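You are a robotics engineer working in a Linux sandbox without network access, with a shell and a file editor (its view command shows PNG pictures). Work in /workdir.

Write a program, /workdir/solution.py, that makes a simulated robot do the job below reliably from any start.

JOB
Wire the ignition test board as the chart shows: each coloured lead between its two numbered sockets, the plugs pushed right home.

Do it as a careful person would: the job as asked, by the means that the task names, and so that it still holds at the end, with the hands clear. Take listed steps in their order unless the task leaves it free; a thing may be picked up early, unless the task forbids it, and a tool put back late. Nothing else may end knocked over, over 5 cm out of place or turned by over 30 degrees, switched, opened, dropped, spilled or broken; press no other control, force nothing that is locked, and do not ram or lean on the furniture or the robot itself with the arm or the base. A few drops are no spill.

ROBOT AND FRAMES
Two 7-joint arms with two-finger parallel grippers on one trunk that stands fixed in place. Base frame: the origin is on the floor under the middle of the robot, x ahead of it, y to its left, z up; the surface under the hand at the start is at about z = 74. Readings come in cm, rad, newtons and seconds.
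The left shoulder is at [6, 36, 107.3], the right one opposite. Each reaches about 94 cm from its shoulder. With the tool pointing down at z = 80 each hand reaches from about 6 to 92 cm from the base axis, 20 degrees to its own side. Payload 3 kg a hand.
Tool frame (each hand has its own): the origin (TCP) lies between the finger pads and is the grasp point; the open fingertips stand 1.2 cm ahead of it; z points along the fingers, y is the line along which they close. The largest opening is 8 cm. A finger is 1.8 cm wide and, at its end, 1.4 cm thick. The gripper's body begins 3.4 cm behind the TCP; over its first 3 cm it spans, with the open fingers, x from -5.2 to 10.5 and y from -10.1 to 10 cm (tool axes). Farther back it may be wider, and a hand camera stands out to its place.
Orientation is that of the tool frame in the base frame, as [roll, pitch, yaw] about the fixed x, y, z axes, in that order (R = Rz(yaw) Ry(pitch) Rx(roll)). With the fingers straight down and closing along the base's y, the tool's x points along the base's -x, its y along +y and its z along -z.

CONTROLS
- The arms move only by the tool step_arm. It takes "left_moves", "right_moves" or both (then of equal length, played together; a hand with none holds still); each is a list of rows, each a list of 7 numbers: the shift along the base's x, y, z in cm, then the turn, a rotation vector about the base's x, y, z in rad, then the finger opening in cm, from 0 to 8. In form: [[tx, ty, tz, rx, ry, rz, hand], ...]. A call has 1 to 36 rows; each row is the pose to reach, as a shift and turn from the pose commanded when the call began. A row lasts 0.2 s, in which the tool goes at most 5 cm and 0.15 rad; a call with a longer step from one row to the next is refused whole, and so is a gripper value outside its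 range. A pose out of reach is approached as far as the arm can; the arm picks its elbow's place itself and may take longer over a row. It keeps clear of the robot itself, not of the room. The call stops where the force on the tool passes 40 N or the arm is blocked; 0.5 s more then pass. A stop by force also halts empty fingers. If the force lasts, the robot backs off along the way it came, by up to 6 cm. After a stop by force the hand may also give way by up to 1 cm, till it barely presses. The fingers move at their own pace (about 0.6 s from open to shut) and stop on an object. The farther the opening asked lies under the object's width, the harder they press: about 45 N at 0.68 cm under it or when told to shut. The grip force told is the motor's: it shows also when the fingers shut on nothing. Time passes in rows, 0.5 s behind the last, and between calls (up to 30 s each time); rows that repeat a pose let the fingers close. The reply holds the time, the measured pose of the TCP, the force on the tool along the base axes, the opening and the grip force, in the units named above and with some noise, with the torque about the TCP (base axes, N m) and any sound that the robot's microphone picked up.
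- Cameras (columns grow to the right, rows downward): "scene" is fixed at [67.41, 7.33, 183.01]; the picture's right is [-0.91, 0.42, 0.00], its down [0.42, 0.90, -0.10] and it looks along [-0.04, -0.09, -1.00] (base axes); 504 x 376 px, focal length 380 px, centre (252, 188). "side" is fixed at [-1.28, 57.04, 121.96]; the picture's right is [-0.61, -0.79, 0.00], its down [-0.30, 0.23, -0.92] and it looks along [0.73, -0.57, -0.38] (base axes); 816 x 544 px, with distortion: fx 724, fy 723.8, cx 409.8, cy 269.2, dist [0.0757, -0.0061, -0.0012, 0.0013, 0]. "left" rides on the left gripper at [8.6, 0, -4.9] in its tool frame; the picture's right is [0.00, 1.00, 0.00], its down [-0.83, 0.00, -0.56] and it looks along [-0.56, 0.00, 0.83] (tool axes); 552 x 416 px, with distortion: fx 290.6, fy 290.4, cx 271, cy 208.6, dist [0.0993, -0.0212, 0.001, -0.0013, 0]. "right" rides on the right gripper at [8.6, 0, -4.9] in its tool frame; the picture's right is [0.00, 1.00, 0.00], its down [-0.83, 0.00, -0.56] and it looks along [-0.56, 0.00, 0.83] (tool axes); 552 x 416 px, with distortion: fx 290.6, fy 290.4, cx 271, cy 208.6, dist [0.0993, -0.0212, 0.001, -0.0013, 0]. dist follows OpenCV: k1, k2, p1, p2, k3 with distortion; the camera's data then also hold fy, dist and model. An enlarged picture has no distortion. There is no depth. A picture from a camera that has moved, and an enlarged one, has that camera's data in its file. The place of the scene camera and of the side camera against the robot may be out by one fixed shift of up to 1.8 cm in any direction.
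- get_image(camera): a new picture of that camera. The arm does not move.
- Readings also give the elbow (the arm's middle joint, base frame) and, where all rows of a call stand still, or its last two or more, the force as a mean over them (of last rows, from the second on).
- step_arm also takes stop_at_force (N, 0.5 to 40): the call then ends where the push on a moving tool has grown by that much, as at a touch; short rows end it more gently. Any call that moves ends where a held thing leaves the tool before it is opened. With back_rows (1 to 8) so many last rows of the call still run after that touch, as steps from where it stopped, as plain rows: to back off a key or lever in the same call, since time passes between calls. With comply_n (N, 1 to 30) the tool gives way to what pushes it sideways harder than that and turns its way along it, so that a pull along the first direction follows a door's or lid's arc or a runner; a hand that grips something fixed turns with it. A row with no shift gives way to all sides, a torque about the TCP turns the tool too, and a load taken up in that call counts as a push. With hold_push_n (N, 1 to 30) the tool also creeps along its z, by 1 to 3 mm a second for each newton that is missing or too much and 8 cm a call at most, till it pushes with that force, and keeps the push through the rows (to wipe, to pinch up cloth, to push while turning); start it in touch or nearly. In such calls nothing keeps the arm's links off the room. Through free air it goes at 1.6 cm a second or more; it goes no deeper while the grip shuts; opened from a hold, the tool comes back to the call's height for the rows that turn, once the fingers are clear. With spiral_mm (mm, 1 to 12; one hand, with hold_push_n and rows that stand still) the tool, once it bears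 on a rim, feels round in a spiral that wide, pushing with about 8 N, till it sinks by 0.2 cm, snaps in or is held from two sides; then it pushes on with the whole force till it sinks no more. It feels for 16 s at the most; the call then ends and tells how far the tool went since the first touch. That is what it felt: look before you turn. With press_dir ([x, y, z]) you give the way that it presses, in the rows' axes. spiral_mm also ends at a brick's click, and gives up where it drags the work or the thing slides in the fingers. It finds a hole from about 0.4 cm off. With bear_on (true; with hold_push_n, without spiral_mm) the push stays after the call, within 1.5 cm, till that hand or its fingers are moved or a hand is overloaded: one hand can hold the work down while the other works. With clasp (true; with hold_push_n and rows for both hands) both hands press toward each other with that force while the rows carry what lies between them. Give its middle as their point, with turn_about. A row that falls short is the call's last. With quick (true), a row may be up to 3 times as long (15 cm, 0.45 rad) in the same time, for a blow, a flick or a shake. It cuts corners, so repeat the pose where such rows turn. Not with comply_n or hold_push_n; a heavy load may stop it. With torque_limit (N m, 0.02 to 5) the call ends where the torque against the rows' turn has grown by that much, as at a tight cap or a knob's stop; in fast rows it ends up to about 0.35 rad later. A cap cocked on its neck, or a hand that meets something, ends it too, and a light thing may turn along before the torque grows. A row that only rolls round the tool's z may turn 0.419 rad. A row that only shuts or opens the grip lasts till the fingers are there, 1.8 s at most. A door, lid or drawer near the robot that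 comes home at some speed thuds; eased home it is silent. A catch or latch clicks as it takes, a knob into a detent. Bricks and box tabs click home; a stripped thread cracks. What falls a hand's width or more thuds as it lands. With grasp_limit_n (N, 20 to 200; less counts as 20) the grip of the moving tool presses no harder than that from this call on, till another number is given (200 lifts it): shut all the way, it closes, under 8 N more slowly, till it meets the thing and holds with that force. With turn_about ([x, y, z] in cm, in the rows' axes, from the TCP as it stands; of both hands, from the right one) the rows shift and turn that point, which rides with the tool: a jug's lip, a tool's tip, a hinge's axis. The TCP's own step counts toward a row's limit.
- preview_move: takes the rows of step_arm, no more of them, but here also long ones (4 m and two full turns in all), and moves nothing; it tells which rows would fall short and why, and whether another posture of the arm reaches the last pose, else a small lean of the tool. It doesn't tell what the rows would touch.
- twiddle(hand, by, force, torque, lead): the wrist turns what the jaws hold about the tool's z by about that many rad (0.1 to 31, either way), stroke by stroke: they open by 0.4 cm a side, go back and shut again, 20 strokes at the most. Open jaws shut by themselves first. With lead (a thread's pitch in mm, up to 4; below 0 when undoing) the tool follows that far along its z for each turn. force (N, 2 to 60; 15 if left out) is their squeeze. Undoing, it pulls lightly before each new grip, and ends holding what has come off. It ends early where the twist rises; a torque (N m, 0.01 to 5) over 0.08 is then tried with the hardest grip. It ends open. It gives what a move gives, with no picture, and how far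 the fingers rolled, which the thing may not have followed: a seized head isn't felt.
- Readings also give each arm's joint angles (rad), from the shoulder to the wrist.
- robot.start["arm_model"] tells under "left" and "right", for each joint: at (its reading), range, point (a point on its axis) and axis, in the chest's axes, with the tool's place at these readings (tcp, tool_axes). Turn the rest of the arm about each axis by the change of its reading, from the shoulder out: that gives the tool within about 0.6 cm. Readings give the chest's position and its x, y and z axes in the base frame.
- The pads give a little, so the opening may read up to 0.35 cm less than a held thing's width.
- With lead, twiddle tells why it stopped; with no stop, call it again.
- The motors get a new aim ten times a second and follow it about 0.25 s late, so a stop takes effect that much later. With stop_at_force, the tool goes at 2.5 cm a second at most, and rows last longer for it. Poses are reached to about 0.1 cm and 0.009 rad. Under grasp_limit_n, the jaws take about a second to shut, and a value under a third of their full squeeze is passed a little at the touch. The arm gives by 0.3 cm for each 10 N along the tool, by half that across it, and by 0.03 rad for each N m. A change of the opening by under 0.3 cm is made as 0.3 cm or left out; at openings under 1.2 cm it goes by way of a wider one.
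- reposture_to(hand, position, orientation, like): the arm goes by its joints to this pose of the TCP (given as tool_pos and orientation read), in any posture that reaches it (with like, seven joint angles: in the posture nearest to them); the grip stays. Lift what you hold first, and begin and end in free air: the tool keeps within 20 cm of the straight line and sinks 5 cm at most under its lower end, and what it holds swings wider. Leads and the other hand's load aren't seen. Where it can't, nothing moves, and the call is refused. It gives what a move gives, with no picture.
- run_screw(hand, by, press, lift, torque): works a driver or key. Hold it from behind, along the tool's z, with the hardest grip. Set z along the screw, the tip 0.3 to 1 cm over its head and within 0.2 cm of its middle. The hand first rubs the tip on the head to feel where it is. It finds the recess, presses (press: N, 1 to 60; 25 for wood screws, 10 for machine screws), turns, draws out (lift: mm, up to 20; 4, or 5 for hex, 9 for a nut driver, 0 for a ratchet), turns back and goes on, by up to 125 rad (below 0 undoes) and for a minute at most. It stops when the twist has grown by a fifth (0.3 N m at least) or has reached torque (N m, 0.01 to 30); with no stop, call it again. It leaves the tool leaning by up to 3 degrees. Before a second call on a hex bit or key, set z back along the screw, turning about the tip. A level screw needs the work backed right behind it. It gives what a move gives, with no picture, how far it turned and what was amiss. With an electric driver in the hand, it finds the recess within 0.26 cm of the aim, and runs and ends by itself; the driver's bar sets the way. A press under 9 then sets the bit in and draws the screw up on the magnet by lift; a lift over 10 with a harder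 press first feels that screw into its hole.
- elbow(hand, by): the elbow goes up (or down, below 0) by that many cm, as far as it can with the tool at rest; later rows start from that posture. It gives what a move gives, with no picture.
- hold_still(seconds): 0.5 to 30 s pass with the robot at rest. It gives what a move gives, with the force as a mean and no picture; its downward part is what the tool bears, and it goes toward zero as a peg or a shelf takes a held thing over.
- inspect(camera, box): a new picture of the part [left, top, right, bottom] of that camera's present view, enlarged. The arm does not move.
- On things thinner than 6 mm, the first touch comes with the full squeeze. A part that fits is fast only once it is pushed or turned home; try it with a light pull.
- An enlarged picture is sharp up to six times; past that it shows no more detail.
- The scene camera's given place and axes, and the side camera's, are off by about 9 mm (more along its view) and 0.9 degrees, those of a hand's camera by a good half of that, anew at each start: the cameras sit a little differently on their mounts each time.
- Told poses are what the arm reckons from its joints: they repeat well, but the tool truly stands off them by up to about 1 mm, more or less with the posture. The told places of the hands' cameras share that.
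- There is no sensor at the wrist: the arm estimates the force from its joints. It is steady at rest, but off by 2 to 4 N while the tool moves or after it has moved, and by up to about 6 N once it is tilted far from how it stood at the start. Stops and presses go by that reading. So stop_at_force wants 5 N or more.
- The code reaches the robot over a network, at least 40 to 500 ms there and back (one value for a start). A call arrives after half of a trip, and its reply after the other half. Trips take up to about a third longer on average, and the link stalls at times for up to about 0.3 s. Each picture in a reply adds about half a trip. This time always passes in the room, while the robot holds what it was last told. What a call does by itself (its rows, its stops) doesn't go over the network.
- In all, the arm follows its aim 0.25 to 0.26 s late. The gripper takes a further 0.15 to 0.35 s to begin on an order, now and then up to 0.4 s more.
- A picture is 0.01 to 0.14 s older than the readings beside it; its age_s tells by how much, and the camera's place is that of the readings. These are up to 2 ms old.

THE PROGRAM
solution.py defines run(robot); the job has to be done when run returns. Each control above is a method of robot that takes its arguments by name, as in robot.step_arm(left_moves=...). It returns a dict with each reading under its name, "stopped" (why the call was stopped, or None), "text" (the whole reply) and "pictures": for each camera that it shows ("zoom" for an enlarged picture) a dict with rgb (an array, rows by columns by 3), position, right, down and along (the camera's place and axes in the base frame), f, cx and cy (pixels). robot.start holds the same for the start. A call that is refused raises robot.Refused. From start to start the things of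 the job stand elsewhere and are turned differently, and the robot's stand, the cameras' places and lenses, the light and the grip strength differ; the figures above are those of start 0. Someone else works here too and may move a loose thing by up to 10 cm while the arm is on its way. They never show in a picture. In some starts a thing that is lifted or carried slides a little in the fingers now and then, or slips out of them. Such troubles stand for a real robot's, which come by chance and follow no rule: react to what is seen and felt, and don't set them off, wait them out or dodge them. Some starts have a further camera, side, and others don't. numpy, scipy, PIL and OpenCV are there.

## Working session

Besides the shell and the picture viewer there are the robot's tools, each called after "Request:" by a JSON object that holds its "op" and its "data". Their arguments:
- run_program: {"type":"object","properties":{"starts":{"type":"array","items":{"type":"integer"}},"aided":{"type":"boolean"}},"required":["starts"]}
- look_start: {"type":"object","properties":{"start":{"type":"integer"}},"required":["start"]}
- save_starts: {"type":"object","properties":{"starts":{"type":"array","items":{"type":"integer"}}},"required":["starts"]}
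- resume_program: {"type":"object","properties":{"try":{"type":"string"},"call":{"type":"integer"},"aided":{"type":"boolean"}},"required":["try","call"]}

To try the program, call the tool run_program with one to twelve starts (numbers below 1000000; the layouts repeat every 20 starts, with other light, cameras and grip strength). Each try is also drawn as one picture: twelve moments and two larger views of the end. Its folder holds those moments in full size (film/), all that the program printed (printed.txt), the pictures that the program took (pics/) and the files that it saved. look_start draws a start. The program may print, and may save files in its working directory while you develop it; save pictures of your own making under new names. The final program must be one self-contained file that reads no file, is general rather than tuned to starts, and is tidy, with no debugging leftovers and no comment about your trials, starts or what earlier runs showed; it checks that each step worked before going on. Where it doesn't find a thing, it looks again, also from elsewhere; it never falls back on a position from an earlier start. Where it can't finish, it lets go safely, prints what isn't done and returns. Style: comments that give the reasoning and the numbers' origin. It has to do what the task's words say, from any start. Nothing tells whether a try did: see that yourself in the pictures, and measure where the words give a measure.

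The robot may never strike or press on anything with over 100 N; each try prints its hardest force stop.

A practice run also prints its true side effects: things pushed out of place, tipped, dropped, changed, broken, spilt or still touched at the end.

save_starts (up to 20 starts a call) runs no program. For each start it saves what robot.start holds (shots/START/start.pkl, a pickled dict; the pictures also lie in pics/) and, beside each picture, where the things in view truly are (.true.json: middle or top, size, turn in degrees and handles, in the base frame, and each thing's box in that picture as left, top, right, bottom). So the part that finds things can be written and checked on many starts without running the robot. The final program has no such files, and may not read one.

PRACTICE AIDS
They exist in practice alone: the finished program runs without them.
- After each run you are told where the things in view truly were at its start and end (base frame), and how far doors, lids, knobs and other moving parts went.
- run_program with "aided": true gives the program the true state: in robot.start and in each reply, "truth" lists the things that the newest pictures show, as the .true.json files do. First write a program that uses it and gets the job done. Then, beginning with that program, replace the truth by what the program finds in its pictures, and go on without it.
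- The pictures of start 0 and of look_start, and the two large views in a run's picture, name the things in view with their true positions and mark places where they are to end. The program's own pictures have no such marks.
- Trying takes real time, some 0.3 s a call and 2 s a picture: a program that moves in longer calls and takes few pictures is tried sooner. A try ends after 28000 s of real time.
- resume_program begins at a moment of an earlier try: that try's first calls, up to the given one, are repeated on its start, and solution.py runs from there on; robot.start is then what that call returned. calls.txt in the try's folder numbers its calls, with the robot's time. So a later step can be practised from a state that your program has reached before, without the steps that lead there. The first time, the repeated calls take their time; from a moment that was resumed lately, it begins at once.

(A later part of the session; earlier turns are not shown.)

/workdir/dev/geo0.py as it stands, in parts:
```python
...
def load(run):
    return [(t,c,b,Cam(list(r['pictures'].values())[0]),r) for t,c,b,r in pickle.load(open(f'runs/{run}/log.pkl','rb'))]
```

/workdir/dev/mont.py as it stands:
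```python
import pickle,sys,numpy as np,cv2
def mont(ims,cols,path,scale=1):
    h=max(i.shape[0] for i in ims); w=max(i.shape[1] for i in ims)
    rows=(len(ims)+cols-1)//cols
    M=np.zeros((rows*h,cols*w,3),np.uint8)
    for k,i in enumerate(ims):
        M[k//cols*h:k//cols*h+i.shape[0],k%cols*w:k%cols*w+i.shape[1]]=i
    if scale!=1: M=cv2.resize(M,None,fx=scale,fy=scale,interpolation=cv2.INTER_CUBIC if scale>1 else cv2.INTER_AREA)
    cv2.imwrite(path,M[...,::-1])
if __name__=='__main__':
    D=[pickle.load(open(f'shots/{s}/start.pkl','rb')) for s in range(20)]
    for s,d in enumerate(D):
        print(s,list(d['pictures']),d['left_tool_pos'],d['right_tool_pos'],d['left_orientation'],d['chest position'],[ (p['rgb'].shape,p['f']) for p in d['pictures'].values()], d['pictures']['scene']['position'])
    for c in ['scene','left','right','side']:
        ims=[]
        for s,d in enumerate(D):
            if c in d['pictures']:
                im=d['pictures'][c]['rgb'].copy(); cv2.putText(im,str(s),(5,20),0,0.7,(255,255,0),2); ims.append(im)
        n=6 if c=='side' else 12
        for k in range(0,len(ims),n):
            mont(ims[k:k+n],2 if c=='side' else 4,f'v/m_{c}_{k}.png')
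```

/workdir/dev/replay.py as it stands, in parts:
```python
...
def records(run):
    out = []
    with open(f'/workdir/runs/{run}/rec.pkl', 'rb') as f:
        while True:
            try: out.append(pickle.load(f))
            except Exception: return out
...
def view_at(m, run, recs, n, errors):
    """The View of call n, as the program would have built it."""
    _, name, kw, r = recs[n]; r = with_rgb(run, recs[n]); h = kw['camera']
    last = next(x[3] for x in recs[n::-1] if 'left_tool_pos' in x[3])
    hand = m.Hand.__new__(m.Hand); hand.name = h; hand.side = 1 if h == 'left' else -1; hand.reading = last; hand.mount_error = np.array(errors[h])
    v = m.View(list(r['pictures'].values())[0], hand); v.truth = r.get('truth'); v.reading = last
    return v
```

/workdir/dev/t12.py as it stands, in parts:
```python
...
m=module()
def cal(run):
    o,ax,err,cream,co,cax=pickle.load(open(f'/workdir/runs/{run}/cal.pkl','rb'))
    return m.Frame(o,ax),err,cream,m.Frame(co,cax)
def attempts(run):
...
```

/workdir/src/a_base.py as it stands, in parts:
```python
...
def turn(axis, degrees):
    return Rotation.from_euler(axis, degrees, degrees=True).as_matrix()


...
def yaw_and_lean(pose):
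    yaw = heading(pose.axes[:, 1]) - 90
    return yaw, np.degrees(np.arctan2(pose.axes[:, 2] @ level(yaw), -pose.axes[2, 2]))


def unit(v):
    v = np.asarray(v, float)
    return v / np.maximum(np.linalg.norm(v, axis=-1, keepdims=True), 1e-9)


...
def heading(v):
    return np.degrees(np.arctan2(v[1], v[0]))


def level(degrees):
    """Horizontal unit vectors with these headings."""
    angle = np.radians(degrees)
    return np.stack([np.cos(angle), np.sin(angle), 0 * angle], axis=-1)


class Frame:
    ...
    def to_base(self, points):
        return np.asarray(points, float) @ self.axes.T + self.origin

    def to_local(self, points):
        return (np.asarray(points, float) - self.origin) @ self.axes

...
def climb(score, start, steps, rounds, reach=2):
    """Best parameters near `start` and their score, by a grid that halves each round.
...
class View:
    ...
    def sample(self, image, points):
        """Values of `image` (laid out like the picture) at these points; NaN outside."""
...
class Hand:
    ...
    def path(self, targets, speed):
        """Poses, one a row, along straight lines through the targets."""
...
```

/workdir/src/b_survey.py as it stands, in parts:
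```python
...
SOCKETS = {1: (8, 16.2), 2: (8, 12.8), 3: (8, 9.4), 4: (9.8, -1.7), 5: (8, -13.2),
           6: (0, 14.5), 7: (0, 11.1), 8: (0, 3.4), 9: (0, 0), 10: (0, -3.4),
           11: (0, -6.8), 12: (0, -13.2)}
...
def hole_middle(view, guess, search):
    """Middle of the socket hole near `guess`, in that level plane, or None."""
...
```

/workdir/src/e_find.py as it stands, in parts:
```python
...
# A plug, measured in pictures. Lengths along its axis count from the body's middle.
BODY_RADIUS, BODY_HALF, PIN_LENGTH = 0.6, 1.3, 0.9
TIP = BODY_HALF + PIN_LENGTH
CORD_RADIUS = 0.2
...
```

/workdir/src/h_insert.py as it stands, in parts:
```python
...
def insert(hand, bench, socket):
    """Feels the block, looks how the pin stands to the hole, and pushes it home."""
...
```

```bash
cd /workdir && ls shots | tr '\n' ' '; cat dev/truths.py | head -30; python3 - <<'EOF'
import json,glob
f=sorted(glob.glob('shots/0/pics/*.true.json')+glob.glob('shots/0/*.true.json'))
print(f)
d=json.load(open([x for x in f if 'scene' in x][0]))
print([ (t['name'],t.get('centre'),t.get('size')) for t in (d if isinstance(d,list) else d['things'])])
EOF
python3 - <<'EOF'
import sys; sys.path.insert(0,'dev')
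from replay import *
recs=records('011_start48')
for r in recs[36:]:
    if 'right_elbow' in r[3]: print(r[0],r[1],r[3]['t'],r[3]['right_tool_pos'],r[3]['right_joint angles'],r[3]['right_elbow'])
EOF
```

```text
0 1 10 11 12 13 14 15 16 17 18 19 2 3 4 5 6 7 8 9 import json,glob,numpy as np
names=set()
for s in range(20):
    T={}
    for f in glob.glob(f'shots/{s}/pics/*.true.json'):
        for t in json.load(open(f))['things']:
            names.add(t['name'])
            T[(t['name'],tuple(t['centre']))]=t
    print(s,end=' ')
    for c in 'red blue white yellow green black'.split():
        P=sorted([(k[1],t['yaw']) for k,t in T.items() if k[0]==c+' plug'])
        print(c[:3],' '.join('(%.0f,%.0f,%+.0f)'%(p[0],p[1],(y+90)%180-90) for p,y in P),end=' ')
    print([ (p[2]) for p,y in P])
print(names)
['shots/0/pics/000_left.true.json', 'shots/0/pics/000_right.true.json', 'shots/0/pics/000_scene.true.json', 'shots/0/pics/000_side.true.json']
[('red lead', [58.0, 31.9, 74.3], None), ('red plug', [52.7, 21.2, 74.6], [1.2, 1.2, 4.5]), ('red plug', [57.8, 20.2, 74.6], [1.2, 1.2, 4.5]), ('blue lead', [64.4, 32.2, 74.3], None), ('blue plug', [66.7, 20.6, 74.6], [1.2, 1.2, 4.5]), ('blue plug', [71.5, 22.7, 74.6], [1.2, 1.2, 4.5]), ('white lead', [78.9, 35.1, 74.3], None), ('white plug', [78.5, 23.2, 74.6], [1.2, 1.2, 4.5]), ('white plug', [83.6, 24.2, 74.6], [1.2, 1.2, 4.5]), ('yellow lead', [61.5, -42.6, 74.3], None), ('yellow plug', [55.6, -32.3, 74.6], [1.2, 1.2, 4.5]), ('yellow plug', [60.6, -30.8, 74.6], [1.2, 1.2, 4.5]), ('green lead', [69.4, -43.7, 74.3], None), ('green plug', [68.2, -32.0, 74.6], [1.2, 1.2, 4.5]), ('green plug', [73.4, -32.6, 74.6], [1.2, 1.2, 4.5]), ('black lead', [85.7, -42.6, 74.3], None)]
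36 step_arm 65.2 [44.27, -38.87, 91.97] [0.337, -0.173, -0.271, 2.705, -0.784, 0.806, -0.883] [8.99, -37.31, 139.81]
38 step_arm 69.7 [33.82, -41.12, 78.82] [0.583, 0.152, -0.485, 2.964, 0.988, 0.082, -2.707] [18.12, -32.61, 137.4]
40 step_arm 71.3 [33.74, -41.11, 78.82] [0.562, 0.148, -0.464, 2.962, 1.019, 0.084, -2.745] [18.1, -32.8, 137.5]
41 step_arm 72.1 [33.76, -41.06, 76.9] [0.421, 0.264, -0.272, 2.873, 1.356, 0.068, -3.021] [21.4, -31.52, 135.72]
42 step_arm 73.5 [33.81, -41.06, 75.26] [0.372, 0.349, -0.215, 2.801, 1.567, 0.07, -3.22] [23.78, -31.01, 134.2]
43 step_arm 74.9 [33.8, -41.06, 75.25] [0.372, 0.349, -0.215, 2.801, 1.567, 0.07, -3.227] [23.78, -31.01, 134.2]
44 step_arm 78.2 [38.98, -41.17, 85.37] [1.717, 0.77, -1.592, 2.822, 1.237, 0.829, -2.803] [11.0, -13.18, 130.09]
45 step_arm 79.8 [41.24, -41.18, 96.62] [1.871, 0.965, -1.979, 2.73, 0.963, 1.168, -2.435] [6.08, -10.71, 128.01]
46 step_arm 82.8 [41.25, -41.22, 96.69] [1.871, 0.967, -1.981, 2.73, 0.962, 1.169, -2.435] [6.08, -10.71, 128.01]
```

```bash
cd /workdir && cat > src/h_insert.py <<'EOF'

# ---------------------------------------------------------------- plugging in

ASIDE = 0.8     # cm beside the hole where the pin first touches down


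def standing_outline():
    """Points on the outline of a plug's front end, with the outward normal and a weight.

    A point is (along the axis from the tip, sideways, toward the camera) and a normal
    is (sideways, down the plug). The pin's flat end has a radius of 0.15 cm.
    """
    points = [((length, radius * np.sin(a), radius * np.cos(a)), (0.5 * np.sin(a), np.cos(a)), 1.2)
              for length, radius, count in ((0, 0.15, 7), (PIN_LENGTH, BODY_RADIUS - 0.03, 11))
              for a in np.radians(np.linspace(-65, 65, count))]
    for side in (-1, 1):
        points += [((0.055, side * 0.21, 0.05), (side, 1), 2)]
        points += [((t, side * PIN_RADIUS, 0), (side, 0), 1) for t in (0.25, 0.35, 0.45, 0.55)]
        points += [((t, side * BODY_RADIUS, 0), (side, 0), 1) for t in (1.15, 1.3, 1.45, 1.6)]
    places, normals, weights = (np.array(column, float) for column in zip(*points))
    return places, unit(normals), weights


class StandingPlug:
    """Fits the outline of a held plug to the edges in a close picture of a socket block."""

    def __init__(self, view, near):
        self.view, self.near = view, near
        self.image = np.log(cv2.GaussianBlur(view.rgb, (0, 0), 1.5) + 20)
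        self.toward = level(heading(view.camera.origin - near))
        self.sideways = np.cross(UP, self.toward)
        self.down = np.cross(self.sideways, unit(view.camera.origin - near))

    def score(self, tips, tilts, gap, body_only=False):
        """Edge strength along the outline, from 0 to 1; a tilt leans it from the camera."""
        places, normals, weights = standing_outline()
        weights = weights * (places[:, 0] >= PIN_LENGTH * body_only)
        cos, sin = (f(np.radians(tilts))[:, None] for f in (np.cos, np.sin))
        basis = np.stack([cos * UP - sin * self.toward, self.sideways + 0 * cos,
                          cos * self.toward + sin * UP], axis=1)
        points = tips[:, None] + places @ basis
        across = gap * normals @ np.array([self.sideways, self.down])
        outside, inside = (self.view.sample(self.image, points + k * across) for k in (1, -1))
        step = np.linalg.norm(np.nan_to_num(outside - inside), axis=-1)
        return step / (step + 0.25) @ weights / weights.sum()

    def on_block(self):
        """Tip, tilt and score of a plug that stands on the block, where its height is known."""
        def tips(trials):
            return self.near + trials[..., :2] @ np.array([self.toward, self.sideways])

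        def score(trials, gap):
            return self.score(tips(trials), trials[:, 2], gap) - 0.002 * abs(trials[:, 2])

        best, _ = climb(lambda trials: score(trials, 0.035), (0, 0, 0), (0.09, 0.03, 2.5), 1, 14)
        best, value = climb(lambda trials: score(trials, 0.02), best, (0.04, 0.015, 1.5), 3)
        return tips(best), best[2], value

    def depth_in_hole(self):
        """How deep the pin is in the hole at `near`, from where the body's rim is seen."""
        def score(trials):
            return self.score(self.near + trials @ np.array([-UP, self.sideways]),
                              np.zeros(len(trials)), 0.025, body_only=True)

        best, value = climb(score, (0.5, 0), (0.03, 0.006), 2, reach=21)
        return best[0], value
EOF
python3 - <<'EOF'
import re
s=open('/workdir/src/e_find.py').read()
s=s.replace("BODY_RADIUS, BODY_HALF, PIN_LENGTH = 0.6, 1.3, 0.9\n","BODY_RADIUS, BODY_HALF, PIN_RADIUS, PIN_LENGTH = 0.6, 1.3, 0.275, 0.95\n")
open('/workdir/src/e_find.py','w').write(s)
EOF
cat > dev/t16.py <<'EOF'
from t12 import *
import time
UP=m.UP
for s in (25,27,3,80,42,74,66,1):
    run=f'011_start{s}'; recs=records(run); board,err,cream,chart=cal(run)
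    for a in attempts(run):
        hole=board.to_base((*m.SOCKETS[a['sock']],0))
        v=view_at(m,run,recs,a['press']-2,err)
        seen=m.hole_middle(v,hole,0.5); t0=time.time()
        tip,tilt,sure=m.StandingPlug(v,v.tool.to_base(m.TIP_AHEAD)*(1,1,0)+hole[2]*UP).on_block(); t1=time.time()
        R=m.turn('z',m.yaw_and_lean(v.tool)[0]); local=v.tool.to_local(tip); out=[]
        for k in ('poke','push'):
            if k in a:
                p=view_at(m,run,recs,a[k]+1,err)
                out+=[k,((p.tool.to_base(local)-seen)@R).round(2),np.round(m.StandingPlug(p,seen).depth_in_hole(),2)]
        print(s,a['poke'],'tilt',tilt,round(sure,2),round(t1-t0,1),*out, recs[0][3]['left_grasp_force'] and '', recs[a['poke']][3][v.hand.name+'_grasp_force'])
EOF
python3 dev/t16.py
```

```text
25 70 tilt -0.375 0.63 1.9 poke [-0.05  0.01  0.02] [0.05 0.73] 0.0 24.0
25 80 tilt -0.375 0.64 0.4 poke [ 0.01 -0.01  0.02] [-0.03  0.73] 0.0 24.3
25 90 tilt 0.0 0.63 0.3 poke [-0.02  0.02 -0.01] [0.   0.74] 0.0 24.4
27 71 tilt -0.25 0.59 0.3 poke [-0.01  0.01 -0.33] [0.34 0.72] push [-0.04  0.   -1.05] [0.95 0.6 ]  39.9
3 75 tilt 0.75 0.67 0.3 poke [-0.01 -0.02 -0.35] [0.34 0.75] push [-0.01 -0.03 -0.99] [0.95 0.66]  32.1
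3 117 tilt 0.75 0.64 2.7 poke [-0.   -0.   -0.36] [0.36 0.78] push [ 0.02 -0.04 -0.96] [0.98 0.7 ]  31.8
80 82 tilt 1.5 0.57 0.3 poke [ 0.11  0.02 -0.  ] [-0.13  0.58]  38.6
80 91 tilt 2.5 0.59 0.3 poke [-0.01  0.04 -0.34] [0.31 0.57] push [-0.03 -0.02 -0.93] [0.94 0.62]  38.0
80 133 tilt 0.0 0.7 0.3 poke [-0.03  0.08  0.01] [-0.01  0.7 ]  37.2
80 143 tilt 0.375 0.7 0.3 poke [-0.03  0.04  0.02] [0.02 0.7 ]  37.8
80 153 tilt 0.375 0.71 1.7 poke [ 0.    0.02 -0.01] [-0.03  0.71]  37.9
42 69 tilt -0.75 0.67 0.3 poke [-0.04 -0.04 -0.34] [0.35 0.75] push [ 0.05 -0.   -1.02] [0.94 0.66]  25.2
42 111 tilt 0.125 0.61 0.6 poke [ 0.01 -0.   -0.01] [0.01 0.7 ]  24.9
42 121 tilt 0.375 0.61 0.4 poke [-0.05  0.03 -0.02] [0.   0.68]  24.8
42 131 tilt 0.75 0.62 0.3 poke [-0.04  0.   -0.03] [0.05 0.69]  24.8
74 74 tilt -0.25 0.63 3.6 poke [-0.02 -0.02  0.04] [-0.01  0.7 ]  42.7
74 84 tilt 0.0 0.62 0.3 poke [-0.03  0.01 -0.21] [0.23 0.72] push [-0.01  0.01 -0.89] [0.9  0.58]  43.2
66 69 tilt -1.0 0.63 0.3 poke [ 0.04 -0.   -0.19] [0.22 0.69] push [ 0.01  0.01 -0.95] [0.95 0.6 ]  30.6
1 74 tilt 0.0 0.63 0.3 poke [-0.04  0.01 -0.27] [0.31 0.75] push [-0.04  0.01 -0.91] [0.95 0.67] 0.0 43.9
1 116 tilt 0.375 0.65 0.3 poke [ 0.01  0.02 -0.09] [0.08 0.78] 0.0 44.2
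1 126 tilt 3.125 0.65 0.4 poke [ 0.03  0.05 -0.3 ] [0.23 0.78] push [-0.08  0.08 -0.73] [0.76 0.73] 0.0 43.9
```

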